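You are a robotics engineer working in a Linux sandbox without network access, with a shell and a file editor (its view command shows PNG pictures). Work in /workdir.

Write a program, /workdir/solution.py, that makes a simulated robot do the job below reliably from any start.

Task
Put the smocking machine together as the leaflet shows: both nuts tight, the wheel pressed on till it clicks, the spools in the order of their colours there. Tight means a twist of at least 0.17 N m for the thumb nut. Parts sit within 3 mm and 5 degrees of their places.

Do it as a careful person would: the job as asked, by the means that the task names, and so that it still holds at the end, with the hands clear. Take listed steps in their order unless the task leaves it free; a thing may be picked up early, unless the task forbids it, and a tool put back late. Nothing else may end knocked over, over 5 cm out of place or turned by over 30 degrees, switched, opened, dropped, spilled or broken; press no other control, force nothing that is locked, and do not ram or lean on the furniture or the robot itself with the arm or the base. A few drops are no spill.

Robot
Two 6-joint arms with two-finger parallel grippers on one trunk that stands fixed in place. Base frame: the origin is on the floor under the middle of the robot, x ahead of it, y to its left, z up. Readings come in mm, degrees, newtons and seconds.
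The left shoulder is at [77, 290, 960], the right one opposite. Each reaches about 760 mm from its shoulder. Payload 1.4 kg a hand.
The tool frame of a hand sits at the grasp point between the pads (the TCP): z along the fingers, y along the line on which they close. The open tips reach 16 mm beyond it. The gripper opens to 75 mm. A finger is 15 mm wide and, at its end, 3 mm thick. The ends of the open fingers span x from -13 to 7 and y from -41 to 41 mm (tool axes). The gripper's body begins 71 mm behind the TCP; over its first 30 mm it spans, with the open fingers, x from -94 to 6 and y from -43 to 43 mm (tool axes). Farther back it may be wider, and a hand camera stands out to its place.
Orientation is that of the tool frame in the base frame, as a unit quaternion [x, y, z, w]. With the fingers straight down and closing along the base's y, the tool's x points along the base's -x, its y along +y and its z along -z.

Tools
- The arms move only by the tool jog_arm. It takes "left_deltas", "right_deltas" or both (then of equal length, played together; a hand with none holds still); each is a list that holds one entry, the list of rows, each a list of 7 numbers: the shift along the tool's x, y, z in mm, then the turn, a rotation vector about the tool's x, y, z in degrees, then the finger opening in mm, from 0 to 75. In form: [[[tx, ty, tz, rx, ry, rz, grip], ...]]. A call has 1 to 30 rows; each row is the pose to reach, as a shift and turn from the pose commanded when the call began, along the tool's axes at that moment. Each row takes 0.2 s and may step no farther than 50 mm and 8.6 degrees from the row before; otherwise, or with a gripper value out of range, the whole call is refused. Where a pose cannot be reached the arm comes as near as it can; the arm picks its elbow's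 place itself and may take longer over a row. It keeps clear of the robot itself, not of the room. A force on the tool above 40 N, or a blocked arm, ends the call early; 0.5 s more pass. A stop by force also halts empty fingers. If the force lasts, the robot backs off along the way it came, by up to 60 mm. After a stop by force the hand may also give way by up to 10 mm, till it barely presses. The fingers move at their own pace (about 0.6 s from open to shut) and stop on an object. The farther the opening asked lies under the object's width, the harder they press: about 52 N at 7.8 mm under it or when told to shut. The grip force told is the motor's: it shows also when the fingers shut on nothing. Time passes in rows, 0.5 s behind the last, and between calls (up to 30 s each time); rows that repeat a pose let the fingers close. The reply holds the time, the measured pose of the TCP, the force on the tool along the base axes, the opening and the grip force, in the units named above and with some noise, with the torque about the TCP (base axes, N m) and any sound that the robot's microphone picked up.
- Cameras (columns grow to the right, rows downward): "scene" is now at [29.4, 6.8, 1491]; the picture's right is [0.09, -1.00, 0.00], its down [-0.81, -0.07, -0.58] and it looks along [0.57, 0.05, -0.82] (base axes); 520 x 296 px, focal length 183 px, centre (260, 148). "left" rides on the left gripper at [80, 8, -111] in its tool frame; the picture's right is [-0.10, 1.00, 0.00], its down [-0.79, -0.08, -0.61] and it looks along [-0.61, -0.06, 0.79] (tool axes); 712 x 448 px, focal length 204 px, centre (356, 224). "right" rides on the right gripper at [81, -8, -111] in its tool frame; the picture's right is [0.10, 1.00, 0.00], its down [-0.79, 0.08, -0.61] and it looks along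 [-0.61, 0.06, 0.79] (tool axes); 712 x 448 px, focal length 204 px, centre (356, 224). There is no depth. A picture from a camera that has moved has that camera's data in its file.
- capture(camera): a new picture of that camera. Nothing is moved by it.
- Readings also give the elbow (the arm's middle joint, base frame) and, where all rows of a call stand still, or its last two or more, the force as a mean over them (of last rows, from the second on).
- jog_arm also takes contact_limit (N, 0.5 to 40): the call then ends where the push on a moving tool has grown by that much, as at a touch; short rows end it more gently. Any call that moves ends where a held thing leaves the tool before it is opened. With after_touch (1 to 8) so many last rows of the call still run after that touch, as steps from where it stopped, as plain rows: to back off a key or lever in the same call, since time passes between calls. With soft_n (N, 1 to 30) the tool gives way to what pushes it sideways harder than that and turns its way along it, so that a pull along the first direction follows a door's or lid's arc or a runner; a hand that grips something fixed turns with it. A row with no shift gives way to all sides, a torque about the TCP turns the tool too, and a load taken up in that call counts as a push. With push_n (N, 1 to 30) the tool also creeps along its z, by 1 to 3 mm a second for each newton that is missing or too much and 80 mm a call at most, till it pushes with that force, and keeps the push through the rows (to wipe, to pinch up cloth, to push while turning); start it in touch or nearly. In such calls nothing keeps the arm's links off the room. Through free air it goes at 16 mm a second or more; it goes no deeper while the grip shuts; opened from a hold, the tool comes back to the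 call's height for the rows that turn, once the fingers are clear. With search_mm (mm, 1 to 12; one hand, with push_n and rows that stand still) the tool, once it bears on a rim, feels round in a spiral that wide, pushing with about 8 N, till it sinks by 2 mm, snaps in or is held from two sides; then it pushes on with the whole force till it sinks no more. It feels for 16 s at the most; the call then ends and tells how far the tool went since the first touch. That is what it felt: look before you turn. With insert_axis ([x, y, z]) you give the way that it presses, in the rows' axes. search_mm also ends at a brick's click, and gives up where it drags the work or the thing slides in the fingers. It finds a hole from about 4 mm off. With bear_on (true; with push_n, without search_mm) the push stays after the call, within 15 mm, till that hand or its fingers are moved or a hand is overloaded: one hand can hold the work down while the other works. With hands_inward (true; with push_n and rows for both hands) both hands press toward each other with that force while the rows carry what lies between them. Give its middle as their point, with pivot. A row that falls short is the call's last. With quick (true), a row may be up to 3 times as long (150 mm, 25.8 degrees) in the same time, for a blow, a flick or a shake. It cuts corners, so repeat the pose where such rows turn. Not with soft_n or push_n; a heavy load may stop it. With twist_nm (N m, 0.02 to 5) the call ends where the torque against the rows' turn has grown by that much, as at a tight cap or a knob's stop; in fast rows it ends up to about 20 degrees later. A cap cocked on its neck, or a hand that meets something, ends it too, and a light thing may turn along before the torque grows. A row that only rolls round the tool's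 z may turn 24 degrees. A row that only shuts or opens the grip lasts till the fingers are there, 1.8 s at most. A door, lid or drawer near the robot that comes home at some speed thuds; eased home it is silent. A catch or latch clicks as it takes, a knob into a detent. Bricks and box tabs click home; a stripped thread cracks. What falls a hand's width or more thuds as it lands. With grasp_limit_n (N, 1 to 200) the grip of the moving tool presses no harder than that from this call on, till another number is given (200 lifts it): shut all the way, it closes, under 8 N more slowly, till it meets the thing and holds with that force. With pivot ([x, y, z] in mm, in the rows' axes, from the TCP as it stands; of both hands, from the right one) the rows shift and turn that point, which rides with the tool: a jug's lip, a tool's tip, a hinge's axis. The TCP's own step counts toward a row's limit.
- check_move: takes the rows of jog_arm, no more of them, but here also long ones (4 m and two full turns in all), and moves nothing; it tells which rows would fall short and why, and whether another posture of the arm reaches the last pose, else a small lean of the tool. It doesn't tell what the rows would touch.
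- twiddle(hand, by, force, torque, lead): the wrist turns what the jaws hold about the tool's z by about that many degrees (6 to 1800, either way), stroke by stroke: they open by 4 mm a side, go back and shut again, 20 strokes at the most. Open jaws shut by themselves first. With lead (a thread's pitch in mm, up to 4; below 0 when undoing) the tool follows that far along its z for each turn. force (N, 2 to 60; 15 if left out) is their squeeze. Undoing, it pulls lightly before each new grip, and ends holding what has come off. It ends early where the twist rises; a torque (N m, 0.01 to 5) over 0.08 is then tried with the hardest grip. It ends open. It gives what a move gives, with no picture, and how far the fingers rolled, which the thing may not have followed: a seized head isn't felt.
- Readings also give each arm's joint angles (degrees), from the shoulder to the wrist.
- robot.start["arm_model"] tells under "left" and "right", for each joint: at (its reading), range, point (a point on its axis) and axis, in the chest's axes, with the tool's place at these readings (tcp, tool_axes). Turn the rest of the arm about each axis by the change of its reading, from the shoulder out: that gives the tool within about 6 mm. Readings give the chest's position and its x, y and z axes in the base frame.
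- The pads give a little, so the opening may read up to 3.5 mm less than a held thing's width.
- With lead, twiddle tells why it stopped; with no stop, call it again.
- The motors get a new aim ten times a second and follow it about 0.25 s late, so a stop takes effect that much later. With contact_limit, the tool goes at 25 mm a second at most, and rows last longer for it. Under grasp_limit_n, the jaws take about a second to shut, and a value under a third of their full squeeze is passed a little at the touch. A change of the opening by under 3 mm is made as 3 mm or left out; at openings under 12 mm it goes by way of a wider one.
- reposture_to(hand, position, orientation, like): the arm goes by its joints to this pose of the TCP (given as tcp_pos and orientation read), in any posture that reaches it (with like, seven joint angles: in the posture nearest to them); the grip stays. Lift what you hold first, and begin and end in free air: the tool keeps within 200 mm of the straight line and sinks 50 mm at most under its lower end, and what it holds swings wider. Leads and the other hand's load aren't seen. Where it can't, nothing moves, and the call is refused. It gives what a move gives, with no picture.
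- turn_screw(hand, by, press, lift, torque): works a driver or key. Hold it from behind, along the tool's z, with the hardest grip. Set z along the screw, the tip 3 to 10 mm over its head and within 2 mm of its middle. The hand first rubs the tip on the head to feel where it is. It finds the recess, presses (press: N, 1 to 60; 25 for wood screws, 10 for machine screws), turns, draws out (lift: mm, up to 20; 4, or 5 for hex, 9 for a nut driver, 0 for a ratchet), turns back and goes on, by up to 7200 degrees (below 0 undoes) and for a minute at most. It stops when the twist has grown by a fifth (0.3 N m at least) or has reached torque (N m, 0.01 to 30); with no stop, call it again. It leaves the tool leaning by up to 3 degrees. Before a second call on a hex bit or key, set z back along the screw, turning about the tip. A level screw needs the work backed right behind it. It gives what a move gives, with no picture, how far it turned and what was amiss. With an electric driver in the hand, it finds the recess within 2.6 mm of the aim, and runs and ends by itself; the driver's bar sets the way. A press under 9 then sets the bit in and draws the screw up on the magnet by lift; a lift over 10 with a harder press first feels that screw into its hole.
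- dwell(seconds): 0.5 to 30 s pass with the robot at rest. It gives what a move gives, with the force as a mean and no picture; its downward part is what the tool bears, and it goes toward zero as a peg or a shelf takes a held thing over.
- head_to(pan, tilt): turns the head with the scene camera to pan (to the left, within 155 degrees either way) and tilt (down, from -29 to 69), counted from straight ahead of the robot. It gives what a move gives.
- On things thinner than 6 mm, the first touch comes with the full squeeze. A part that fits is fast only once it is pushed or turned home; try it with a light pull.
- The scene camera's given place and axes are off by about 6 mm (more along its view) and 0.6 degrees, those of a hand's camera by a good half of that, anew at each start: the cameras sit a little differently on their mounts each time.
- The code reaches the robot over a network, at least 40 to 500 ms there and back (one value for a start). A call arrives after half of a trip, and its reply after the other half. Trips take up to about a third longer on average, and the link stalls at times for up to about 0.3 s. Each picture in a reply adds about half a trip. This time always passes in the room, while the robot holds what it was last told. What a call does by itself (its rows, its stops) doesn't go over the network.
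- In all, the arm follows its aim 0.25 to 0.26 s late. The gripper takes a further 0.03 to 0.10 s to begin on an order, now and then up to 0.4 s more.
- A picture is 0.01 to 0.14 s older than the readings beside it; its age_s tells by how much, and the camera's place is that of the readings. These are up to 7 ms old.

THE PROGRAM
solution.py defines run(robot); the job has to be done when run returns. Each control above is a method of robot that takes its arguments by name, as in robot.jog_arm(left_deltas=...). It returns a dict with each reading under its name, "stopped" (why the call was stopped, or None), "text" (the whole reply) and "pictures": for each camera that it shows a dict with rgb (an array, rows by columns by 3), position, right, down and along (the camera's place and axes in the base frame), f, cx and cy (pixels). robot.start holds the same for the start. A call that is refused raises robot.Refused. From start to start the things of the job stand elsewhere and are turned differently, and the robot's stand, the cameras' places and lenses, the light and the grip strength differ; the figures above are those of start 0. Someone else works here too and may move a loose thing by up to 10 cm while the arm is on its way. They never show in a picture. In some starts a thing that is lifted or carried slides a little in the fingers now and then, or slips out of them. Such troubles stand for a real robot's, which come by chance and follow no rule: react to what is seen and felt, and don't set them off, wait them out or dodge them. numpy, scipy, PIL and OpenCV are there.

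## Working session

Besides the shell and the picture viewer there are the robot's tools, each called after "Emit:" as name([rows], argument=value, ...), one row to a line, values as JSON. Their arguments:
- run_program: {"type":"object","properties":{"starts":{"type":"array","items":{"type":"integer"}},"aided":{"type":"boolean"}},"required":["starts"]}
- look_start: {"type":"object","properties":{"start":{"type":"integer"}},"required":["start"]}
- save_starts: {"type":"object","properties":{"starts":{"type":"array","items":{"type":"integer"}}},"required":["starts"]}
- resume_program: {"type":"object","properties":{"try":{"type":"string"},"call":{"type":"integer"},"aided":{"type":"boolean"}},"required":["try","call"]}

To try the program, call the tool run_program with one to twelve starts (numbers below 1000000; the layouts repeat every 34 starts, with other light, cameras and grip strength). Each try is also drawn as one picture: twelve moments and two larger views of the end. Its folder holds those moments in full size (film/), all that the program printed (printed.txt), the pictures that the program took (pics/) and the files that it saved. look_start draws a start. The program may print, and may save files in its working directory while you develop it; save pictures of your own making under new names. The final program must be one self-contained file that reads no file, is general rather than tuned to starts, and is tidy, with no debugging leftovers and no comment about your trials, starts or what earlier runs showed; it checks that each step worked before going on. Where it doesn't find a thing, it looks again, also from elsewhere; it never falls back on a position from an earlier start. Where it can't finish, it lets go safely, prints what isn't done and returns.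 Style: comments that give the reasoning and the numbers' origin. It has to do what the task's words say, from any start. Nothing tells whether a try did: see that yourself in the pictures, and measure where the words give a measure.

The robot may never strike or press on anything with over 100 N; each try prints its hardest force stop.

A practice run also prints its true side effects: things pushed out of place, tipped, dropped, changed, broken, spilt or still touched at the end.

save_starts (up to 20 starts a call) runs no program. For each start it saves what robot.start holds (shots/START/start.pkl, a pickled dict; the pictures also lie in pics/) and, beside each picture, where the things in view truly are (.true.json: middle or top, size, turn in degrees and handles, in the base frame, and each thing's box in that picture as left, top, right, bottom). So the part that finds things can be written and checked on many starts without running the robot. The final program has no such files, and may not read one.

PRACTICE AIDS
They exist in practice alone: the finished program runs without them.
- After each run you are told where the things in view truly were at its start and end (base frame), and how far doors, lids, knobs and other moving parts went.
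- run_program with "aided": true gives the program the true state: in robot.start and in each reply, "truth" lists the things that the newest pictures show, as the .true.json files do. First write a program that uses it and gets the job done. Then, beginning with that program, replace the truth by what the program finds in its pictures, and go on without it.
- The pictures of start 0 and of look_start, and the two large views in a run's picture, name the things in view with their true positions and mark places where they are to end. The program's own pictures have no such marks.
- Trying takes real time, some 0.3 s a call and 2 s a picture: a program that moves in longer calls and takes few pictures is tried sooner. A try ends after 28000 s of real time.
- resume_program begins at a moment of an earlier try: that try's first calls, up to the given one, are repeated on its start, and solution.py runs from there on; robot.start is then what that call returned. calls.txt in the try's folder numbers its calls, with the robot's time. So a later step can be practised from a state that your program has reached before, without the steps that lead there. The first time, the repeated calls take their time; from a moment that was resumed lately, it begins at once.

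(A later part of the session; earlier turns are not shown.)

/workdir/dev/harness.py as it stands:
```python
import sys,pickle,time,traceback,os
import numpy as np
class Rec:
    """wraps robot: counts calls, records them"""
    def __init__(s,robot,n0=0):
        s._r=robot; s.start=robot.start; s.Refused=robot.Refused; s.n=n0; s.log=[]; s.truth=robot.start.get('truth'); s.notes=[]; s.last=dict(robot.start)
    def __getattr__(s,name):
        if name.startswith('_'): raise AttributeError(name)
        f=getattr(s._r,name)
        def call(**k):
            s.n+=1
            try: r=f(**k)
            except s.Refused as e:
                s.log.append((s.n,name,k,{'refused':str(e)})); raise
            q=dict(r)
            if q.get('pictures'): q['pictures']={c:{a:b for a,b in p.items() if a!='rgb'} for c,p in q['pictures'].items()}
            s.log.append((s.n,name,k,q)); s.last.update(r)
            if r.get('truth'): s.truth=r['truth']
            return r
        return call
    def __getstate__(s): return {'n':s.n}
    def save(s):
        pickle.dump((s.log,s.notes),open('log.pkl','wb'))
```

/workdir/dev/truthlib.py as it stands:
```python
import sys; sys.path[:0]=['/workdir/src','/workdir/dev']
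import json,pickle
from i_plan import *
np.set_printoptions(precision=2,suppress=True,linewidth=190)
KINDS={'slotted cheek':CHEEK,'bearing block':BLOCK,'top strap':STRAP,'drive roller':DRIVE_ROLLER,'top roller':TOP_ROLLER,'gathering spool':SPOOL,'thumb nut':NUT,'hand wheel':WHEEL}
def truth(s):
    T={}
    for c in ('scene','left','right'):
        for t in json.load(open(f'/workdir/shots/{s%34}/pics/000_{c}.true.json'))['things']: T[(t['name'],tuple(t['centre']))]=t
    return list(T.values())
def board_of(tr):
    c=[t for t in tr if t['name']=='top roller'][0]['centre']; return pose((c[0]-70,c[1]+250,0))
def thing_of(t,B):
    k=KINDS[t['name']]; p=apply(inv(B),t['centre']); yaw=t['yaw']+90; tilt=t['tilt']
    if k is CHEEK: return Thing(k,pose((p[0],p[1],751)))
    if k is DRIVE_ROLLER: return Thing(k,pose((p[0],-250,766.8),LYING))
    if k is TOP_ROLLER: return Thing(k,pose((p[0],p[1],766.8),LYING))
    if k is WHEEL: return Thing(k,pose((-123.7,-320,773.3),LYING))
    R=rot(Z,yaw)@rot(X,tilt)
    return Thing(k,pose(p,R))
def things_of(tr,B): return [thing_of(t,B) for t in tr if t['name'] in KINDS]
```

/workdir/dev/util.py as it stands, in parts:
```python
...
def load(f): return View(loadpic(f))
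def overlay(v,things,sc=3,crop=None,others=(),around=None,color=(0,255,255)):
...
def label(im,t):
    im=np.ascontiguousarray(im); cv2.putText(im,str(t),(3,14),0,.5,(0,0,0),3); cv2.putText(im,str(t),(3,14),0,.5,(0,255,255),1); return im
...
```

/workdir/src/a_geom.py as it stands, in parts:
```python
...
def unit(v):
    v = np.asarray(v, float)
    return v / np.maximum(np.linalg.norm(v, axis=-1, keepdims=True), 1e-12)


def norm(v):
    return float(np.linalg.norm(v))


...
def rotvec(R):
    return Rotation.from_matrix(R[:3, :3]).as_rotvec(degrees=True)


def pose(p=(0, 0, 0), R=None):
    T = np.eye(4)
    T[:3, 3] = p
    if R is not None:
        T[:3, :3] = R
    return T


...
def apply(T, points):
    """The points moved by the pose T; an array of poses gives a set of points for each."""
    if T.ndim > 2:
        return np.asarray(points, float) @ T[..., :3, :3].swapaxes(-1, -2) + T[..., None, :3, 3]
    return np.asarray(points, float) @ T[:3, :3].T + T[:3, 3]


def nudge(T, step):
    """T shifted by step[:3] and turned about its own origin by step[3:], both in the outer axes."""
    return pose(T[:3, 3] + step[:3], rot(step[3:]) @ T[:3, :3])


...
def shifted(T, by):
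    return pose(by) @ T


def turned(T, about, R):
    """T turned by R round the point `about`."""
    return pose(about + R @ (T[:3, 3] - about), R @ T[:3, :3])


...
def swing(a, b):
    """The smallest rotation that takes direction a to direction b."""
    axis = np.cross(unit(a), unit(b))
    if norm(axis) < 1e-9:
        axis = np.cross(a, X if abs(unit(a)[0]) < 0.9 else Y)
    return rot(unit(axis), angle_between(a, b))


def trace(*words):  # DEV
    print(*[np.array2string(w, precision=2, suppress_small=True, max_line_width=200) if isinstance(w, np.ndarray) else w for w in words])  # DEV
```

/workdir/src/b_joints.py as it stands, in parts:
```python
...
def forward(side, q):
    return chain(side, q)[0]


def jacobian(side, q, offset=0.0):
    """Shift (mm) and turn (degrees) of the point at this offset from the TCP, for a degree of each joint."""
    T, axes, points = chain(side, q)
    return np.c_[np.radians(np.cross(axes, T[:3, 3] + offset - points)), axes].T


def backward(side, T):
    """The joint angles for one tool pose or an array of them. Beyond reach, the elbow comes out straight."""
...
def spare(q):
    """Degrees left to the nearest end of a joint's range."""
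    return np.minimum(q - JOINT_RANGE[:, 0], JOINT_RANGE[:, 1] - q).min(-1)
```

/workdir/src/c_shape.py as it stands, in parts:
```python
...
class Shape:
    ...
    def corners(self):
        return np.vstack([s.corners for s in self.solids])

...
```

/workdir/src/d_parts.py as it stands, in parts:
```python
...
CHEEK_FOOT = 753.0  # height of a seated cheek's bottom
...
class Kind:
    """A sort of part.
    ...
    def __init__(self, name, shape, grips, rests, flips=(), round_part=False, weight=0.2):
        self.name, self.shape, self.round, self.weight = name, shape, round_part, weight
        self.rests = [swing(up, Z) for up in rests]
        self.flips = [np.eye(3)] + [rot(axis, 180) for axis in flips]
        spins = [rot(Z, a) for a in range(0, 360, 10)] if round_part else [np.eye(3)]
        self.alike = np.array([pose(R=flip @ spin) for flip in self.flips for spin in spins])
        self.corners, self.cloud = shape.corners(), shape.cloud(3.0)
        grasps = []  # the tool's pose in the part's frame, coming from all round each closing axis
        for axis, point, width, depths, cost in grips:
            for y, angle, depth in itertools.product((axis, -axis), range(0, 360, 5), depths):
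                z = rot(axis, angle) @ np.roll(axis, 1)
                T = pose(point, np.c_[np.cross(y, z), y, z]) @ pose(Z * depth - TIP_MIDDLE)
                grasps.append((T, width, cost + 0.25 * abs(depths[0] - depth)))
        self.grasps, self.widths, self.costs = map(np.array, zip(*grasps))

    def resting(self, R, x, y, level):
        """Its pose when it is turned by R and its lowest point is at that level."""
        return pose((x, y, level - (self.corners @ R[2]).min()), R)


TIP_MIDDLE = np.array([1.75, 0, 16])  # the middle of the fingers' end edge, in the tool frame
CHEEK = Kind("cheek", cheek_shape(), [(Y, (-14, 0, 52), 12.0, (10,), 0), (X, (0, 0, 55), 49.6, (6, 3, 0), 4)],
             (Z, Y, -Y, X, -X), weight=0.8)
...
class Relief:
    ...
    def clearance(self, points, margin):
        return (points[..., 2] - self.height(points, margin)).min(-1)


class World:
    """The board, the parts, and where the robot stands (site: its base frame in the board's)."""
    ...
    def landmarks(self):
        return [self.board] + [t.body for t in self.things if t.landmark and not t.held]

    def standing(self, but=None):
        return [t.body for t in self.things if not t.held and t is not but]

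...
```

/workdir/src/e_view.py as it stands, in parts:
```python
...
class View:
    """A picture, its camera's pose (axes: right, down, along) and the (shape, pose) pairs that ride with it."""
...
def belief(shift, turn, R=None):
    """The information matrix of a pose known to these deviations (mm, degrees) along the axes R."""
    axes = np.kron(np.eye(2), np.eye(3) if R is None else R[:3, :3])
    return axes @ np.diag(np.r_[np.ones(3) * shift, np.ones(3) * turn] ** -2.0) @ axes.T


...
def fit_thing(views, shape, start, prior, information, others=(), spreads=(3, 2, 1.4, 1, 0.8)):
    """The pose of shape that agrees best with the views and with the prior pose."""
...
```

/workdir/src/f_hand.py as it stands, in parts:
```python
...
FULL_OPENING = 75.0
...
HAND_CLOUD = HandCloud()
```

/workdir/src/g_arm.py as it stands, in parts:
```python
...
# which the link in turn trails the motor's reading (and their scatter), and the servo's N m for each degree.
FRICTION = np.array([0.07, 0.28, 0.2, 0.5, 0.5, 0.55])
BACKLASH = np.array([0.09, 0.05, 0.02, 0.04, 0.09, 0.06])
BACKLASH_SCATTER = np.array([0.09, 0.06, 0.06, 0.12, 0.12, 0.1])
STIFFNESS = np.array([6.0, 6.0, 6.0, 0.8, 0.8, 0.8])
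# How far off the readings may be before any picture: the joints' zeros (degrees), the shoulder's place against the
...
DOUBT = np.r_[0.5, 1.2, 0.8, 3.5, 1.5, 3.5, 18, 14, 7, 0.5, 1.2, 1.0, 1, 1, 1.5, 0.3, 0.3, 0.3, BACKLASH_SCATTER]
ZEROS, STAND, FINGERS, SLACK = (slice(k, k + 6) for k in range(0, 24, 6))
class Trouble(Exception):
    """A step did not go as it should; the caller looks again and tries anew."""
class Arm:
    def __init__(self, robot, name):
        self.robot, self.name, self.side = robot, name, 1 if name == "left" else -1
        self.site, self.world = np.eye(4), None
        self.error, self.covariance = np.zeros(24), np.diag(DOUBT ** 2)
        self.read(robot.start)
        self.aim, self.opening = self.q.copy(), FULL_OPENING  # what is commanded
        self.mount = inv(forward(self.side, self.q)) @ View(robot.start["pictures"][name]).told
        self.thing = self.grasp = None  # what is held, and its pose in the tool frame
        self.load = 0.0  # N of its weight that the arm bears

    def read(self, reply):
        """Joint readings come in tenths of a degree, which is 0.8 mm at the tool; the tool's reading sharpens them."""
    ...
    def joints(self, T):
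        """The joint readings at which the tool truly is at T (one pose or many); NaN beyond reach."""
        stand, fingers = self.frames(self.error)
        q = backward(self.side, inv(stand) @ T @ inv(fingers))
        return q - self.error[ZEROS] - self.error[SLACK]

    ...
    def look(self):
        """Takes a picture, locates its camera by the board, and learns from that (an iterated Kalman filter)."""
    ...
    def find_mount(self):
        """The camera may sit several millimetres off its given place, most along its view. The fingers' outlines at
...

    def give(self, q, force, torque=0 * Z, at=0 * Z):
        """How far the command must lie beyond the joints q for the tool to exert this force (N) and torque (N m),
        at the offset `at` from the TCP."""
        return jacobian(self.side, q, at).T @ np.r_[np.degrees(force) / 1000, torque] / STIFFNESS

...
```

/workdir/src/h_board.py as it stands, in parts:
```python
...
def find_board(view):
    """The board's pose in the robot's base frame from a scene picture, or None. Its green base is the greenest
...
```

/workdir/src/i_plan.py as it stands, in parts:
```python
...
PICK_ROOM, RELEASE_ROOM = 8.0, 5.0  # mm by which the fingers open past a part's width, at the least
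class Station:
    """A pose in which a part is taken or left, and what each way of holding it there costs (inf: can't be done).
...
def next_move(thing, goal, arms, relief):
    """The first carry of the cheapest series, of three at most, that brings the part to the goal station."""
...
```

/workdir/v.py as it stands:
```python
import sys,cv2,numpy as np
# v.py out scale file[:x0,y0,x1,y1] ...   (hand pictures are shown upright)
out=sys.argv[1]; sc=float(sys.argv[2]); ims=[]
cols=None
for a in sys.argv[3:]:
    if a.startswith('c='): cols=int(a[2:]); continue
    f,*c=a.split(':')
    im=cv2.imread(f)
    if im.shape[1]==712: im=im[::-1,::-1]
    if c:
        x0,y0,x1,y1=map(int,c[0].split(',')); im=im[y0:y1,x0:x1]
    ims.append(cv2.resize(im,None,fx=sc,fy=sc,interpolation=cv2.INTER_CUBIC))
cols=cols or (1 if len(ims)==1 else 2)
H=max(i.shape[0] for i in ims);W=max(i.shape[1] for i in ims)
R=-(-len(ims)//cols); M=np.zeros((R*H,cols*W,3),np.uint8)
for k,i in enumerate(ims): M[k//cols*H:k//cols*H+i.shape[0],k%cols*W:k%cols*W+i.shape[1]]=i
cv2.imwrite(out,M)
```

```bash
cd /workdir && python - <<'EOF'
s=open('src/g_arm.py').read()
s=s.replace("FRICTION = np.array([0.07, 0.28, 0.2, 0.5, 0.5, 0.55])","FRICTION = np.array([0.06, 0.28, 0.2, 0.48, 0.42, 0.48])")
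s=s.replace("STIFFNESS = np.array([6.0, 6.0, 6.0, 0.8, 0.8, 0.8])","STIFFNESS = np.array([6.5, 6.5, 6.5, 0.7, 0.7, 0.5])")
s=s.replace("""        self.load = 0.0  # N of its weight that the arm bears
""","""        self.load = 0.0  # N of its weight that the arm bears
        self.droop = np.zeros(6)  # by how much the command must lead each joint, friction and load apart
""")
s=s.replace('''truly is at T (one pose or many); NaN beyond reach."""''','''truly is at T (one pose or many)."""''')
a=s.index('    def give(')
s=s[:a]+'''    def slopes(self, q, at=0 * Z):
        """The Jacobian in the board's axes for the point `at` of the tool frame."""
        return np.kron(np.eye(2), self.site[:3, :3]) @ jacobian(self.side, q, forward(self.side, q)[:3, :3] @ at)

    def give(self, q, force, torque=0 * Z, at=0 * Z):
        """How far the command must lie beyond the joints q for the tool to exert this force (N) and torque (N m)."""
        return self.slopes(q, at).T @ np.r_[np.degrees(force) / 1000, torque] / STIFFNESS

    def neutral(self, q):
        """The command under which the joints would rest at q if they had no friction."""
        return q + self.droop + self.give(q, Z * self.load)

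    def send(self, aims, openings=None, **options):
        """One call that commands these joint angles row by row. Returns the reply; a stop or shortfall is Trouble."""
        back = inv(forward(self.side, self.aim))
        openings = np.broadcast_to(self.opening if openings is None else openings, len(aims))
        steps = [back @ forward(self.side, aim) for aim in aims]
        rows = [np.r_[T[:3, 3], rotvec(T), opening].tolist() for T, opening in zip(steps, openings)]
        before = self.q
        reply = self.robot.jog_arm(**{self.name + "_deltas": [rows]}, **options)
        self.read(reply)
        self.aim, self.opening = np.array(aims[-1]), float(openings[-1])
        # What was learnt of the backlash fades as the joints move, into its mean for the way they went.
        kept = np.r_[np.ones(18), 0.9 * np.exp(-np.abs(self.q - before) / 0.5)]
        self.error = self.error * kept
        self.error[SLACK] -= (1 - kept[SLACK]) * BACKLASH * np.clip((self.q - before) / 0.2, -1, 1)
        self.covariance = self.covariance * np.outer(kept, kept) + np.diag((1 - kept ** 2) * DOUBT ** 2)
        why = reply["stopped"] or next((str(v) for k, v in reply.items() if k.startswith(self.name + " hand out of reach")), None)
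        if why:
            self.aim = self.q.copy()  # the robot then commands the pose that it has got to
            raise Trouble("the %s arm stopped: %s" % (self.name, why))
        return reply

    def commands(self, path):
        """Commands that make the joints follow the path: each leads its joint by its friction. Also returns how
        far each joint goes on its last way."""
        held, aims, run = self.q.copy(), [], np.zeros(6)
        for q in path:
            moving = (np.abs(q - held) > 0.15 * FRICTION) | ((q - held) * run > 0)
            step = np.where(moving, q - held, 0)
            run = np.where(step * run < 0, step, run + step)
            held = held + step
            aims.append(self.neutral(held) + FRICTION * np.sign(run))
        return aims, run

    def follow(self, path, pace=40.0, opening=None):
        """Goes through free air along a path of joint readings, easing in and out, at `pace` mm a row at most."""
        path = np.vstack([self.q, path])
        poses = [forward(self.side, q) for q in path]
        steps = np.array([gap(b, a) for a, b in zip(poses, poses[1:])])
        length = np.maximum(np.linalg.norm(steps[:, :3], axis=1), np.linalg.norm(steps[:, 3:], axis=1) * 40 / 6) / pace
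        length = np.r_[0, np.cumsum(length + 1e-6)]
        ends = np.linspace(0, length[-1], int(length[-1] / 17) + 2)
        for start, end in zip(ends, ends[1:]):
            count = int(1.5 * (end - start)) + 3
            t = np.arange(1, count + 1) / count
            along = start + (end - start) * t * t * (3 - 2 * t)
            aims, run = self.commands(np.array([np.interp(along, length, joint) for joint in path.T]).T)
            self.send(aims + aims[-1:], opening)
            # A joint that has run on trails its command by its friction; the rest is scatter, and droop to be learnt.
            more = self.aim - self.neutral(self.q) - FRICTION * np.sign(run)
            self.droop += np.where(np.abs(run) > 2 * FRICTION + 0.5, 0.25 * more.clip(-1, 1), 0)

    def line(self, T):
        """Joint readings along the straight way from here to the pose T."""
        start = self.tool()
        step = gap(T, start)
        count = int(max(norm(step[:3]) / 4, norm(step[3:]) / 2)) + 1
        path = self.joints(np.array([nudge(start, step * k / count) for k in range(1, count + 1)]))
        if spare(path).min() < min(0, spare(self.q)) - 3:
            raise Trouble("the %s arm does not reach there" % self.name)
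        return path

    def slide(self, T, pace=8.0, opening=None):
        self.follow(self.line(T), pace, opening)

    def nearly(self, T, at, slack=0.4):
        """Joint readings that bring the tool's point `at` exactly where the pose T has it. The wrist's joints stick
        and then jump by some 0.4 degrees, so they stay as they are if they are that near; the others make up for it."""
        q = self.joints(T)
        q[3:] = np.where(np.abs(q - self.q) < slack, self.q, q)[3:]
        for _ in range(2):
            q[:3] += np.linalg.solve(self.slopes(q, at)[:3, :3], apply(T, at) - apply(self.tool(q), at))
        return q

    def steer(self, T, at=TIP_MIDDLE):
        self.follow([self.nearly(T, at)], 4.0)

    def set_fingers(self, opening, **options):
        self.send([self.aim] * 3, opening, **options)

    # Travelling

    def raised(self, q, height):
        """Joint readings on the way straight up from q, as far as the joints allow."""
        poses = np.array([shifted(self.tool(q), Z * h) for h in np.linspace(0, height, int(height / 8) + 2)])
        path = self.joints(poses)
        path[:, 1] -= 0.5 * np.maximum(JOINT_RANGE[2, 0] - path[:, 2], 0)  # a bent elbow lowers the hand
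        path = path.clip(*JOINT_RANGE.T)
        path[0] = q
        return path

    def room(self, relief, path, opening, wider):
        """The least spare height of the hand, and of what it holds, along a path."""
        poses = np.array([self.tool(q) for q in path])
        room = HAND_CLOUD.clearance(relief, poses, opening, wider=wider).min()
        if self.thing:
            room = min(room, relief.clearance(apply(poses @ self.grasp, self.thing.kind.cloud), wider).min())
        return room

    def travel(self, goal, opening=None):
        """Goes up, across and down to the joint readings `goal`, no higher than it takes to pass well over all
        things: a part that slips out then does not fall far."""
        relief, widest = self.world.relief(), max(self.opening, opening or 0) if not self.thing else self.width
        low, high = (self.tool(q)[2, 3] for q in (self.q, goal))
        for level in min(low, high) + np.arange(0, 300, 12):
            up, down = self.raised(self.q, max(level - low, 0)), self.raised(goal, max(level - high, 0))[::-1]
            across = np.linspace(up[-1], down[0], int(np.abs(down[0] - up[-1]).max() / 1.2) + 2)
            if self.room(relief, across, widest, 12) > 10:
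                path = np.vstack([up, across, down])
                return self.follow(path, 24.0 if self.thing else 40.0, opening)
        raise Trouble("the %s arm finds no free way" % self.name)
'''
open('src/g_arm.py','w').write(s)
EOF
cat > src/j_carry.py <<'EOF'
from i_plan import *
# ----------------------------------------------------------------------------
# Taking and holding a part
# ----------------------------------------------------------------------------


def sight(arm, thing, doubt=3.0):
    """Looks at a part that lies still, and corrects its place. False if it is not about where it was thought."""
    view = arm.look()
    if not view.located:
        return False
    others = [arm.world.board] + arm.world.standing(but=thing)
    information = belief((doubt, doubt, 0.15), (0.4, 0.4, 2 * doubt))
    spreads = (5, 3.5, 2.5, 1.5, 1, 0.8) if doubt > 1.5 else (2, 1.4, 1, 0.8)
    fit = fit_thing([view], thing.kind.shape, thing.T, thing.T, information, others, spreads)
    trace("sight", thing.kind.name, "%.2f %d" % (fit.share, fit.found), gap(fit.T, thing.T))  # DEV
    arm.robot.show(view, [(thing.kind.shape, fit.T)], others)  # DEV
    if fit.share < 0.45:
        return False
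    thing.T = fit.T
    return True


def between_pads(grasp, planned):
    """The pose in the tool frame that shut pads give to a part at `grasp`: they centre it and turn it flat to
    them. `planned` is the tool's pose in the part's frame, which tells the faces that they meet."""
    middle = apply(grasp @ planned, TIP_MIDDLE)
    grasp = turned(grasp, middle, swing(grasp[:3, :3] @ planned[:3, 1], Y))
    return shifted(grasp, -Y * middle[1])


def take(arm, thing, move):
    """Goes to the part, looks at it from just above, grips it, and notes how it lies in the hand."""
    kind, relief = thing.kind, arm.world.relief(but=thing)
    planned, width = kind.grasps[move.grasp], kind.widths[move.grasp]
    thing.T = move.taken
    tool = thing.T @ planned
    opening = next((width + room for room in (20, 16, 12) if width + room <= FULL_OPENING
                    and HAND_CLOUD.clearance(relief, tool, width + room + 3) >= 0), width + PICK_ROOM)
    back = unit(Z - tool[:3, 1] * tool[2, 1])  # upward, square to the line on which the fingers close
    above = apply(thing.T, kind.corners)[:, 2].max() - apply(tool, TIP_MIDDLE)[2]
    arm.travel(arm.joints(shifted(tool, back * (above + 14))).clip(*JOINT_RANGE.T), opening)
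    if not sight(arm, thing) or norm(thing.T[:3, 3] - move.taken[:3, 3]) > 5:
        raise Trouble("the %s is not where it was" % kind.name)
    arm.slide(shifted(thing.T @ planned, back * (above + 4)))
    if not sight(arm, thing, 1.0):
        raise Trouble("the %s is not where it was" % kind.name)
    tool = thing.T @ planned
    arm.slide(shifted(tool, back * 2.5), 5.0)
    for _ in range(3):
        arm.steer(tool)
        miss = gap(arm.tool(), tool)
        trace("  at part", miss)  # DEV
        if norm(miss[:3]) < 1.0:
            break
    arm.set_fingers(0.0)
    trace("  width", arm.width, width, arm.force)  # DEV
    if not -4.5 < arm.width - width < 1.5:
        arm.set_fingers(opening)
        arm.slide(shifted(arm.tool(), back * (above + 10)))
        raise Trouble("the fingers did not get hold of the %s" % kind.name)
    arm.thing, thing.held = thing, True
    arm.grasp = between_pads(inv(arm.tool()) @ thing.T, planned)
    # The part still stands on its support, which fixes its distance from the camera better than its size does.
    view = arm.look()
    tool = view.T @ inv(arm.mount)
    prior = tool @ between_pads(inv(tool) @ thing.T, planned)
    fit = fit_thing([view], kind.shape, prior, prior, belief((1, 1, 0.2), 0.7), [arm.world.board] + arm.world.standing(), (2, 1.4, 1, 0.8))
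    trace("  held", "%.2f %d" % (fit.share, fit.found), gap(fit.T, prior), gap(fit.T, thing.T))  # DEV
    arm.robot.show(view, [(kind.shape, fit.T)], [arm.world.board])  # DEV
    arm.grasp = inv(tool) @ fit.T
    arm.load = kind.weight


def lift(arm):
    """Draws the held part straight up until it is clear of what it stood in."""
    cloud = apply(arm.tool() @ arm.grasp, arm.thing.kind.cloud)
    arm.slide(shifted(arm.tool(), Z * (6 - min(arm.world.relief().clearance(cloud, 3), 0))), 4.0)


def check_hold(arm):
    """Looks at the board and at the held part, which may have slid in the fingers."""
    view = arm.look()
    tool = view.T @ inv(arm.mount)
    prior = tool @ arm.grasp
    fit = fit_thing([view], arm.thing.kind.shape, prior, prior, belief((2, 0.3, 2), (0.5, 4, 0.5), tool), (), (3, 2, 1.4, 1, 0.8))
    trace("  hold", "%.2f %d" % (fit.share, fit.found), gap(inv(tool) @ fit.T, arm.grasp), arm.width, arm.force)  # DEV
    arm.robot.show(view, [(arm.thing.kind.shape, fit.T)] + arm.world.landmarks(), [], fit.T)  # DEV
    return view
EOF
cat >> dev/harness.py <<'EOF'
    def show(s,view,things,others=(),T=None,r=56):
        from util import overlay,label
        import cv2
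        T=things[0][1] if T is None else T
        c=things[0][0].corners(); c=T[:3,:3]@((c.min(0)+c.max(0))/2)+T[:3,3]
        im=label(overlay(view,things,3,others=others,around=(c,r)),s.n)
        os.makedirs('dbg',exist_ok=True); cv2.imwrite('dbg_%03d_%d.png'%(s.n,len([f for f in os.listdir('.') if f.startswith('dbg_%03d'%s.n)])),im)
EOF
sed -i "s/os.makedirs('dbg',exist_ok=True); //" dev/harness.py
cat > dev/boot.py <<'EOF'
from truthlib import *
from j_carry import *
from harness import Rec
def P(p,az,t): return pose(p,rot(Z,az)@rot(Y,-t)@DOWN)
def park(a): a.travel(backward(a.side,P((330,400*a.side,950),0,0)))
def boot(r,s):
    arms=[Arm(r,h) for h in ('left','right')]
    for a in arms: a.follow(np.linspace(a.q,backward(a.side,P((330,400*a.side,950),0,0)),10))
    v=View(r.capture(camera='scene')['pictures']['scene'])
    B=find_board(v); w=World(inv(B)); tr=truth(s); w.things=things_of(tr,board_of(tr))
    for a in arms: a.site,a.world=w.site,w
    for a in arms:
        s=a.side
        a.travel(a.joints(P((-110,170*s,880),-25*s,5)))
        a.find_mount(); a.set_fingers(75.)
        a.look()
        for T in (P((-60,100*s,860),-20*s,30),P((-50,130*s,850),-60*s,15),P((-50,200*s,870),30*s,10)):
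            q=a.joints(T)
            if spare(q)>0: a.travel(q); a.look()
        park(a)
    return arms,w
def checkpoint(r,name,state):
    pickle.dump((r.n,state),open('ck_%s.pkl'%name,'wb')); print('CHECKPOINT',name,r.n)
def restore(robot,run,name):
    import glob
    n,state=pickle.load(open(glob.glob('/workdir/runs/%03d_*/ck_%s.pkl'%(run,name))[0],'rb'))
    r=Rec(robot,n)
    for a in state[0]: a.robot=r
    for t in state[1].things: t.kind={k.name:k for k in KINDS.values()}[t.kind.name]
    return r,state
EOF
python - <<'EOF'
s=open('/workdir/dev/harness.py').read()
s=s.replace("    def __getstate__(s): return {'n':s.n}\n","    def __getstate__(s): return {'n':s.n}\n    def __setstate__(s,d): s.__dict__.update(d)\n")
open('/workdir/dev/harness.py','w').write(s)
s=open('/workdir/src/d_parts.py').read()
s=s.replace("""        self.grasps, self.widths, self.costs = map(np.array, zip(*grasps))
""","""        self.grasps, self.widths, self.costs = map(np.array, zip(*grasps))
        Kind.known[name] = self  # DEV

    known = {}  # DEV
    def __reduce__(self): return Kind.known.get.__func__ if 0 else (kind_named, (self.name,))  # DEV
""").replace("TIP_MIDDLE = np","def kind_named(name): return Kind.known[name]  # DEV\nTIP_MIDDLE = np").replace("Kind.known.get.__func__ if 0 else ","")
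open('/workdir/src/d_parts.py','w').write(s)
EOF
cat > solution.py <<'EOF'
import sys; sys.path[:0]=['/workdir/src','/workdir/dev']
from boot import *
def run(robot):
    r=Rec(robot)
    try: main(r)
    finally: r.save()
def main(r):
    arms,w=boot(r,7)
    checkpoint(r,'boot',(arms,w))
    T=pose((25,85,CHEEK_FOOT))
    th=min([t for t in w.things if t.kind is CHEEK],key=lambda t:t.T[1,3])
    m=next_move(th,Station(CHEEK,T,Z*25,RELEASE_ROOM,4.0),arms,w.relief(th)); a=m.arm
    take(a,th,m); lift(a); check_hold(a)
    a.travel(a.joints(shifted(T,Z*22)@inv(a.grasp))); check_hold(a)
    a.slide(shifted(T,Z*15)@inv(a.grasp)); check_hold(a)
    checkpoint(r,'over',(arms,w))
    foot=apply(a.grasp,0*Z)
    for k in range(10):
        for n in range(2):
            a.steer(shifted(T,Z*14)@inv(a.grasp),foot)
        check_hold(a); print('before',gap(a.tool()@a.grasp,T))
        a.steer(shifted(T,Z*7.5)@inv(a.grasp),foot); g=gap(a.tool()@a.grasp,T); print('peck',g,a.force,a.aim-a.neutral(a.q))
        if g[2]<9.5:
            a.slide(shifted(T,-Z*6)@inv(a.grasp),3); print('IN',gap(a.tool()@a.grasp,T),a.force); check_hold(a); print(gap(a.tool()@a.grasp,T),[t for t in r.truth if 'cheek' in t['name']][:2])
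            a.slide(shifted(T,Z*15)@inv(a.grasp),3)
EOF
```

```text
(no output)
```

Emit:
run_program(starts=[7], aided=true)

```text
start 7: the program ran to its end; ended at 221 s after 115 calls; force stops 0; side effects: pl cheek1 is still touched; picture: runs/013_start7/film.png
truly, at the start (base frame, mm): slotted cheek middle [510.0, 185.0, 793.0], turned -90.0 degrees; bearing block middle [389.0, 179.0, 756.0], turned -164.0 degrees; top strap middle [255.0, 134.0, 744.0], turned -17.0 degrees; slotted cheek middle [510.0, 115.0, 793.0], turned -90.0 degrees; bearing block middle [510.0, 270.0, 756.0], turned 30.0 degrees; top strap middle [373.0, 61.0, 753.0], turned -20.0 degrees; drive roller middle [460.0, -360.0, 767.0], turned 180.0 degrees; top roller middle [530.0, -350.0, 767.0], turned 180.0 degrees; gathering spool middle [510.0, 34.0, 764.0], turned 101.0 degrees; gathering spool middle [384.0, 280.0, 764.0], turned 41.0 degrees; gathering spool middle [330.0, 50.0, 764.0], turned -90.0 degrees; gathering spool middle [306.0, 203.0, 764.0], turned -90.0 degrees; gathering spool middle [410.0, 222.0, 764.0], turned -76.0 degrees; thumb nut middle [360.0, -255.0, 756.0], turned -135.0 degrees; thumb nut middle [313.0, -181.0, 756.0], turned -173.0 degrees; hand wheel middle [336.0, -420.0, 773.0], turned 180.0 degrees
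truly, at the end (base frame, mm): slotted cheek middle [510.0, 185.0, 793.0], turned -90.0 degrees; bearing block middle [389.0, 179.0, 756.0], turned -164.0 degrees; top strap middle [255.0, 134.0, 744.0], turned -17.0 degrees; slotted cheek middle [487.0, -16.0, 808.0], turned -90.0 degrees; bearing block middle [510.0, 270.0, 756.0], turned 30.0 degrees; top strap middle [373.0, 61.0, 753.0], turned -20.0 degrees; drive roller middle [460.0, -360.0, 767.0], turned 180.0 degrees; top roller middle [530.0, -350.0, 767.0], turned 180.0 degrees; gathering spool middle [510.0, 34.0, 764.0], turned 101.0 degrees; gathering spool middle [384.0, 280.0, 764.0], turned 41.0 degrees; gathering spool middle [330.0, 50.0, 764.0], turned -90.0 degrees; gathering spool middle [306.0, 203.0, 764.0], turned -90.0 degrees; gathering spool middle [410.0, 222.0, 764.0], turned -76.0 degrees; thumb nut middle [360.0, -255.0, 756.0], turned -135.0 degrees; thumb nut middle [313.0, -181.0, 756.0], turned -173.0 degrees; hand wheel middle [337.0, -420.0, 773.0], turned 180.0 degrees
 'centre': [485.0, -15.0, 796.0], 'size': [12.0, 50.0, 85.0], 'yaw': -91.0, 'tilt': 0, 'foot_top_z': [753.0, 838.0]}]
look left 0.83 2773 [-0.44 -0.05 -0.55  0.    0.11 -0.  ]
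  hold 0.72 273 [ 0.23 -0.06 -1.51  0.03 -0.73  0.14] 11.3 [ 1.6 -1.5 -1.8]
before [ 0.1   0.56 10.48  0.11 -0.03 -0.06]
peck [ 0.01 -0.46  3.87  0.15  0.04 -0.09] [-9.7  6.4 -0.7] [-0.01 -0.27  0.28 -0.21 -0.01 -0.09]
IN [-0.09  1.03 -1.56  0.23  0.03  0.02] [ 3.  -3.3 14. ]
look left 0.85 2831 [-0.2  -0.33  1.2  -0.01 -0.25 -0.09]
  hold 0.68 261 [ 1.04  0.16 -1.87 -0.13 -0.33  0.11] 11.3 [ 3.  -3.3 14. ]
[ 0.3   0.41  0.04  0.21 -0.16 -0.07] [{'name': 'slotted cheek', 'centre': [510.0, 185.0, 793.0], 'size': [12.0, 50.0, 85.0], 'yaw': -90.0, 'tilt': 0, 'foot_top_z': [751.0, 836.0]}, {'name': 'slotted cheek', 'centre': [486.0, -15.0, 795.0], 'size': [12.0, 50.0, 85.0], 'yaw': -90.0, 'tilt': 0, 'foot_top_z': [753.0, 838.0]}]
look left 0.84 2811 [-0.35  0.15 -0.34  0.02  0.1  -0.03]
  hold 0.69 260 [ 0.03  0.2  -1.4  -0.19 -0.86  0.3 ] 11.3 [ 3.8 -3.9  0.4]
before [ 0.6   0.18 13.13  0.01  0.08 -0.02]
peck [ 0.1   0.43  6.32 -0.09 -0.01 -0.03] [ 2.  -2.3  1.5] [ 0.11  0.1  -0.25  0.03  0.03 -0.01]
IN [ 0.42  1.19 -1.1   0.07 -0.03  0.12] [ 4.4 -3.3 12.7]
look left 0.85 2820 [-0.45 -0.4   0.95 -0.03 -0.17 -0.15]
  hold 0.68 263 [ 1.68  0.21 -2.29 -0.13 -0.04  0.18] 11.3 [ 4.4 -3.3 12.7]
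[ 0.4   0.37  0.12  0.04 -0.16 -0.02] [{'name': 'slotted cheek', 'centre': [510.0, 185.0, 793.0], 'size': [12.0, 50.0, 85.0], 'yaw': -90.0, 'tilt': 0, 'foot_top_z': [751.0, 836.0]}, {'name': 'slotted cheek', 'centre': [486.0, -15.0, 795.0], 'size': [12.0, 50.0, 85.0], 'yaw': -90.0, 'tilt': 0, 'foot_top_z': [753.0, 838.0]}]
look left 0.83 2770 [-0.02  0.39 -1.39  0.13  0.09  0.08]
  hold 0.72 259 [-1.94 -0.41  0.01  0.22 -1.62  0.02] 11.3 [10.3 -7.  -2.5]
before [-0.34  0.84  8.71  0.08  0.21 -0.  ]
peck [-0.01 -0.11  6.72  0.02  0.05 -0.08] [ 1.1 -0.9 -0.9] [ 0.01 -0.47  0.26 -0.44 -0.07  0.01]
IN [-0.3   0.32 -1.98 -0.11 -0.12  0.02] [ 2.9 -2.7 13. ]
look left 0.84 2845 [ 0.29  0.23  1.79 -0.11 -0.2  -0.01]
  hold 0.67 259 [ 2.16  0.25 -2.49 -0.17  0.2   0.21] 11.3 [ 2.9 -2.7 13. ]
[ 0.49  0.14  0.04 -0.21 -0.27  0.01] [{'name': 'slotted cheek', 'centre': [510.0, 185.0, 793.0], 'size': [12.0, 50.0, 85.0], 'yaw': -90.0, 'tilt': 0, 'foot_top_z': [751.0, 836.0]}, {'name': 'slotted cheek', 'centre': [486.0, -15.0, 796.0], 'size': [12.0, 50.0, 85.0], 'yaw': -90.0, 'tilt': 0, 'foot_top_z': [753.0, 838.0]}]
```

```bash
cd /workdir && cut -c1-330 runs/013_start7/printed.txt | head -90
```

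```text
board [448.23 -98.63   0.05] [-0.    0.   -0.05] 0.83
mount left 0.89 [ 5.53 -3.21 -6.11  0.27 -0.15 -0.34]
look left 0.88 1719 [-17.34  -0.16  -8.14  -0.32  -3.96  -3.5 ]
look left 0.85 2433 [-0.21  0.94  0.04  0.18  0.03 -0.08]
look left 0.89 1654 [-0.79 -0.85 -0.28  0.1   0.05 -0.14]
look left 0.88 2124 [-0.64 -1.22  0.13  0.04 -0.15 -0.02]
mount right 0.88 [-4.19  1.12  1.96 -0.31  0.11  0.24]
look right 0.90 1766 [-5.28  1.19  3.24 -1.52  2.71  1.2 ]
look right 0.87 2060 [ 0.7  -0.77 -0.23 -0.39 -0.03  0.07]
look right 0.91 1591 [-0.3   1.2   0.84 -0.18  0.24  0.21]
look right 0.91 2234 [-0.17  0.48 -0.03  0.15  0.07  0.09]
CHECKPOINT boot 35
look left 0.89 2254 [ 0.27  0.08 -0.07 -0.13  0.05  0.07]
sight cheek 0.63 250 [-0.46  0.83  0.04  0.42  0.15 -0.52]
look left 0.88 2275 [ 0.16  0.26 -0.2  -0.04  0.03  0.03]
sight cheek 0.69 287 [ 0.39  0.17  0.07  0.23 -0.04  0.09]
  at part [-1.06  0.65  0.04  0.11  0.26  0.19]
  at part [-1.95  0.32 -0.8   0.16  0.37  0.11]
  at part [0.79 0.25 0.01 0.03 0.08 0.21]
  width 11.3 12.0 [-1.75  0.93  2.24]
look left 0.86 2145 [-0.31 -0.19  0.1  -0.01 -0.01 -0.11]
  held 0.70 205 [ 0.05  0.88  0.19  0.6  -0.24  0.5 ] [ 0.05  0.61  0.19  0.63 -0.25  0.6 ]
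look left 0.86 2238 [-0.58 -0.01 -0.3   0.05  0.15 -0.1 ]
  hold 0.80 292 [-0.27 -0.99 -0.62  0.75 -0.63 -0.22] 11.3 [ 0.1 -0.4 -4.4]
look left 0.85 2836 [-0.74  0.05 -1.79  0.14  0.01 -0.1 ]
  hold 0.71 265 [-0.25 -0.9  -0.67  0.63 -0.58 -0.24] 11.3 [-6.5  4.3 -0.9]
look left 0.85 2838 [-0.62 -0.08 -0.02  0.04 -0.03  0.03]
  hold 0.68 256 [ 0.09  0.21 -1.01 -0.24 -0.56 -0.08] 11.3 [-2.1  0.8  1.2]
CHECKPOINT over 51
look left 0.84 2823 [-0.52 -0.22 -0.86  0.08  0.05 -0.05]
  hold 0.75 282 [-0.69 -0.88 -0.39  0.67 -0.78 -0.22] 11.3 [ 3.8 -2.6 -1.8]
before [ 0.26 -0.1  12.37  0.04  0.1   0.18]
peck [ 0.34  0.75 10.08  0.11  0.09  0.3 ] [-1.   0.8 -2.5] [ 0.12 -0.41  0.81 -1.36 -0.09 -0.06]
look left 0.83 2784 [ 0.29  0.69 -0.73  0.06  0.07  0.1 ]
  hold 0.74 285 [ 1.16 -0.18 -1.96  0.21 -0.3   0.06] 11.3 [ 9.  -6.1 -1.8]
before [-0.1   0.98 11.45  0.1   0.04  0.24]
peck [-1.25  0.55  7.23  0.15  0.04  0.19] [-0.3 -0.3  2.9] [ 0.    0.43 -0.21 -0.43 -0.08 -0.08]
IN [-0.76  1.28 -1.2   0.15  0.24  0.15] [-6.9  4.3  9.6]
look left 0.86 2851 [-0.21 -0.07  1.12 -0.05 -0.17 -0.06]
  hold 0.69 268 [ 0.64 -0.18 -1.61  0.2  -0.49  0.06] 11.3 [-6.9  4.3  9.6]
[-0.54  0.89  0.16  0.11  0.12  0.09] [{'name': 'slotted cheek', 'centre': [510.0, 185.0, 793.0], 'size': [12.0, 50.0, 85.0], 'yaw': -90.0, 'tilt': 0, 'foot_top_z': [751.0, 836.0]}, {'name': 'slotted cheek', 'centre': [485.0, -15.0, 796.0], 'size': [12.0, 50.0, 85.0], 'yaw': -90.0, 'tilt': 0, 'foot_top_z': [753.0, 838.0]}]
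look left 0.84 2827 [-0.4   0.24 -0.53  0.07  0.07 -0.07]
  hold 0.69 260 [-0.21  0.26 -1.14 -0.29 -0.83 -0.  ] 11.3 [-6.1  4.3 -2.1]
before [ 0.54  0.32 12.75  0.17  0.1   0.08]
peck [ 0.97 -0.38 11.47 -0.06 -0.21  0.05] [ 6.6 -4.4  5.9] [ 0.09 -0.06  0.51 -0.81 -0.   -0.01]
look left 0.84 2758 [-0.37 -0.07  0.08  0.06 -0.04 -0.02]
  hold 0.72 277 [-0.06 -0.74 -1.23  0.6  -0.87 -0.02] 11.3 [-8.7  6.  -2. ]
before [-1.07  1.44 11.5   0.19  0.17  0.09]
peck [-0.28  1.22  2.46  0.12  0.09  0.14] [ 5.5 -3.8 -0.4] [ 0.13  0.03 -0.55  0.32  0.   -0.02]
IN [-0.85  1.71 -1.69  0.14  0.16  0.21] [-3.6  2.9 13.7]
look left 0.86 2852 [-0.16 -0.17  1.54 -0.11 -0.18 -0.12]
  hold 0.69 260 [ 0.68 -0.4  -1.68  0.37 -0.54  0.12] 11.3 [-3.6  2.9 13.7]
[-0.58  0.95  0.1   0.04  0.02  0.1 ] [{'name': 'slotted cheek', 'centre': [510.0, 185.0, 793.0], 'size': [12.0, 50.0, 85.0], 'yaw': -90.0, 'tilt': 0, 'foot_top_z': [751.0, 836.0]}, {'name': 'slotted cheek', 'centre': [485.0, -15.0, 796.0], 'size': [12.0, 50.0, 85.0], 'yaw': -90.0, 'tilt': 0, 'foot_top_z': [753.0, 838.0]}]
look left 0.84 2801 [-0.1   0.57 -1.55  0.09  0.17  0.05]
  hold 0.70 248 [-3.07 -0.52  0.63  0.31 -2.16 -0.17] 11.3 [-1.7  2.1 -4.2]
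before [-0.67  1.02  7.84  0.21  0.25  0.01]
peck [-0.57  0.55  4.68  0.07  0.1  -0.05] [-1.1  0.4 -2.4] [ 0.07 -0.36 -0.37  0.    0.03  0.02]
IN [-1.31  0.38 -2.1   0.01  0.04 -0.04] [ 3.3 -2.4 14.2]
look left 0.85 2860 [ 0.73  0.28  1.8  -0.14 -0.24  0.05]
  hold 0.66 253 [ 0.95  0.09 -1.97 -0.07 -0.49  0.14] 11.3 [ 3.3 -2.4 14.2]
[-0.03  0.34  0.03 -0.12 -0.16  0.01] [{'name': 'slotted cheek', 'centre': [510.0, 185.0, 793.0], 'size': [12.0, 50.0, 85.0], 'yaw': -90.0, 'tilt': 0, 'foot_top_z': [751.0, 836.0]}, {'name': 'slotted cheek', 'centre': [485.0, -15.0, 796.0], 'size': [12.0, 50.0, 85.0], 'yaw': -90.0, 'tilt': 0, 'foot_top_z': [753.0, 838.0]}]
look left 0.84 2779 [-0.51 -0.28 -1.28  0.12  0.05 -0.01]
  hold 0.72 253 [-2.74 -0.46  0.54  0.22 -1.91  0.05] 11.3 [10.7 -7.5 -1.5]
before [-0.5   0.89  7.9   0.03  0.06  0.01]
peck [-0.54  0.71  5.16 -0.01  0.03 -0.  ] [-7.3  4.3  0.3] [ 0.08  0.35 -0.97  0.62  0.01 -0.01]
IN [-1.34  0.91 -2.3  -0.05  0.01  0.03] [-4.6  4.4 10.3]
look left 0.86 2839 [ 0.37  0.22  2.   -0.14 -0.24 -0.03]
  hold 0.69 261 [ 0.72 -0.39 -1.49  0.29 -0.36  0.07] 11.3 [-4.6  4.4 10.3]
[-0.39  0.62  0.02 -0.17 -0.18  0.  ] [{'name': 'slotted cheek', 'centre': [510.0, 185.0, 793.0], 'size': [12.0, 50.0, 85.0], 'yaw': -90.0, 'tilt': 0, 'foot_top_z': [751.0, 836.0]}, {'name': 'slotted cheek', 'centre': [485.0, -15.0, 796.0], 'size': [12.0, 50.0, 85.0], 'yaw': -90.0, 'tilt': 0, 'foot_top_z': [753.0, 838.0]}]
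look left 0.83 2783 [ 0.12  0.48 -1.09  0.04  0.13  0.08]
  hold 0.73 267 [-1.13 -0.44 -0.49  0.29 -1.27  0.1 ] 11.3 [ 1.6 -0.9 -1.3]
before [-0.46  0.85  9.7   0.08  0.08 -0.01]
peck [-0.76  0.75  4.82  0.18  0.22 -0.03] [-0.2  0.1  1.6] [ 0.08 -0.02  0.11 -0.39 -0.01 -0.01]
IN [-0.82  1.51 -1.65  0.29 -0.03 -0.01] [ 2.4 -2.6 14.9]
look left 0.86 2840 [-0.07 -0.39  1.26 -0.06 -0.28 -0.08]
  hold 0.69 263 [ 1.19 -0.22 -1.81  0.2  -0.16  0.09] 11.3 [ 2.4 -2.6 14.9]
[-0.24  0.74  0.08  0.23 -0.25 -0.09] [{'name': 'slotted cheek', 'centre': [510.0, 185.0, 793.0], 'size': [12.0, 50.0, 85.0], 'yaw': -90.0, 'tilt': 0, 'foot_top_z': [751.0, 836.0]}, {'name': 'slotted cheek', 'centre': [485.0, -15.0, 796.0], 'size': [12.0, 50.0, 85.0], 'yaw': -91.0, 'tilt': 0, 'foot_top_z': [753.0, 838.0]}]
look left 0.83 2773 [-0.44 -0.05 -0.55  0.    0.11 -0.  ]
  hold 0.72 273 [ 0.23 -0.06 -1.51  0.03 -0.73  0.14] 11.3 [ 1.6 -1.5 -1.8]
before [ 0.1   0.56 10.48  0.11 -0.03 -0.06]
peck [ 0.01 -0.46  3.87  0.15  0.04 -0.09] [-9.7  6.4 -0.7] [-0.01 -0.27  0.28 -0.21 -0.01 -0.09]
IN [-0.09  1.03 -1.56  0.23  0.03  0.02] [ 3.  -3.3 14. ]
look left 0.85 2831 [-0.2  -0.33  1.2  -0.01 -0.25 -0.09]
  hold 0.68 261 [ 1.04  0.16 -1.87 -0.13 -0.33  0.11] 11.3 [ 3.  -3.3 14. ]
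[ 0.3   0.41  0.04  0.21 -0.16 -0.07] [{'name': 'slotted cheek', 'centre': [510.0, 185.0, 793.0], 'size': [12.0, 50.0, 85.0], 'yaw': -90.0, 'tilt': 0, 'foot_top_z': [751.0, 836.0]}, {'name': 'slotted cheek', 'centre': [486.0, -15.0, 795.0], 'size': [12.0, 50.0, 85.0], 'yaw': -90.0, 'tilt': 0, 'foot_top_z': [753.0, 838.0]}]
look left 0.84 2811 [-0.35  0.15 -0.34  0.02  0.1  -0.03]
  hold 0.69 260 [ 0.03  0.2  -1.4  -0.19 -0.86  0.3 ] 11.3 [ 3.8 -3.9  0.4]
before [ 0.6   0.18 13.13  0.01  0.08 -0.02]
peck [ 0.1   0.43  6.32 -0.09 -0.01 -0.03] [ 2.  -2.3  1.5] [ 0.11  0.1  -0.25  0.03  0.03 -0.01]
IN [ 0.42  1.19 -1.1   0.07 -0.03  0.12] [ 4.4 -3.3 12.7]
```

```bash
cd /workdir && ls runs/013_start7/dbg* | head -12 | tr '\n' ' '; python v.py /tmp/a.png 1.3 $(ls runs/013_start7/dbg* | head -8) c=4
```

```text
runs/013_start7/dbg_037_0.png runs/013_start7/dbg_039_0.png runs/013_start7/dbg_045_0.png runs/013_start7/dbg_047_0.png runs/013_start7/dbg_049_0.png runs/013_start7/dbg_051_0.png runs/013_start7/dbg_054_0.png runs/013_start7/dbg_058_0.png runs/013_start7/dbg_061_0.png runs/013_start7/dbg_065_0.png runs/013_start7/dbg_069_0.png runs/013_start7/dbg_072_0.png 
```

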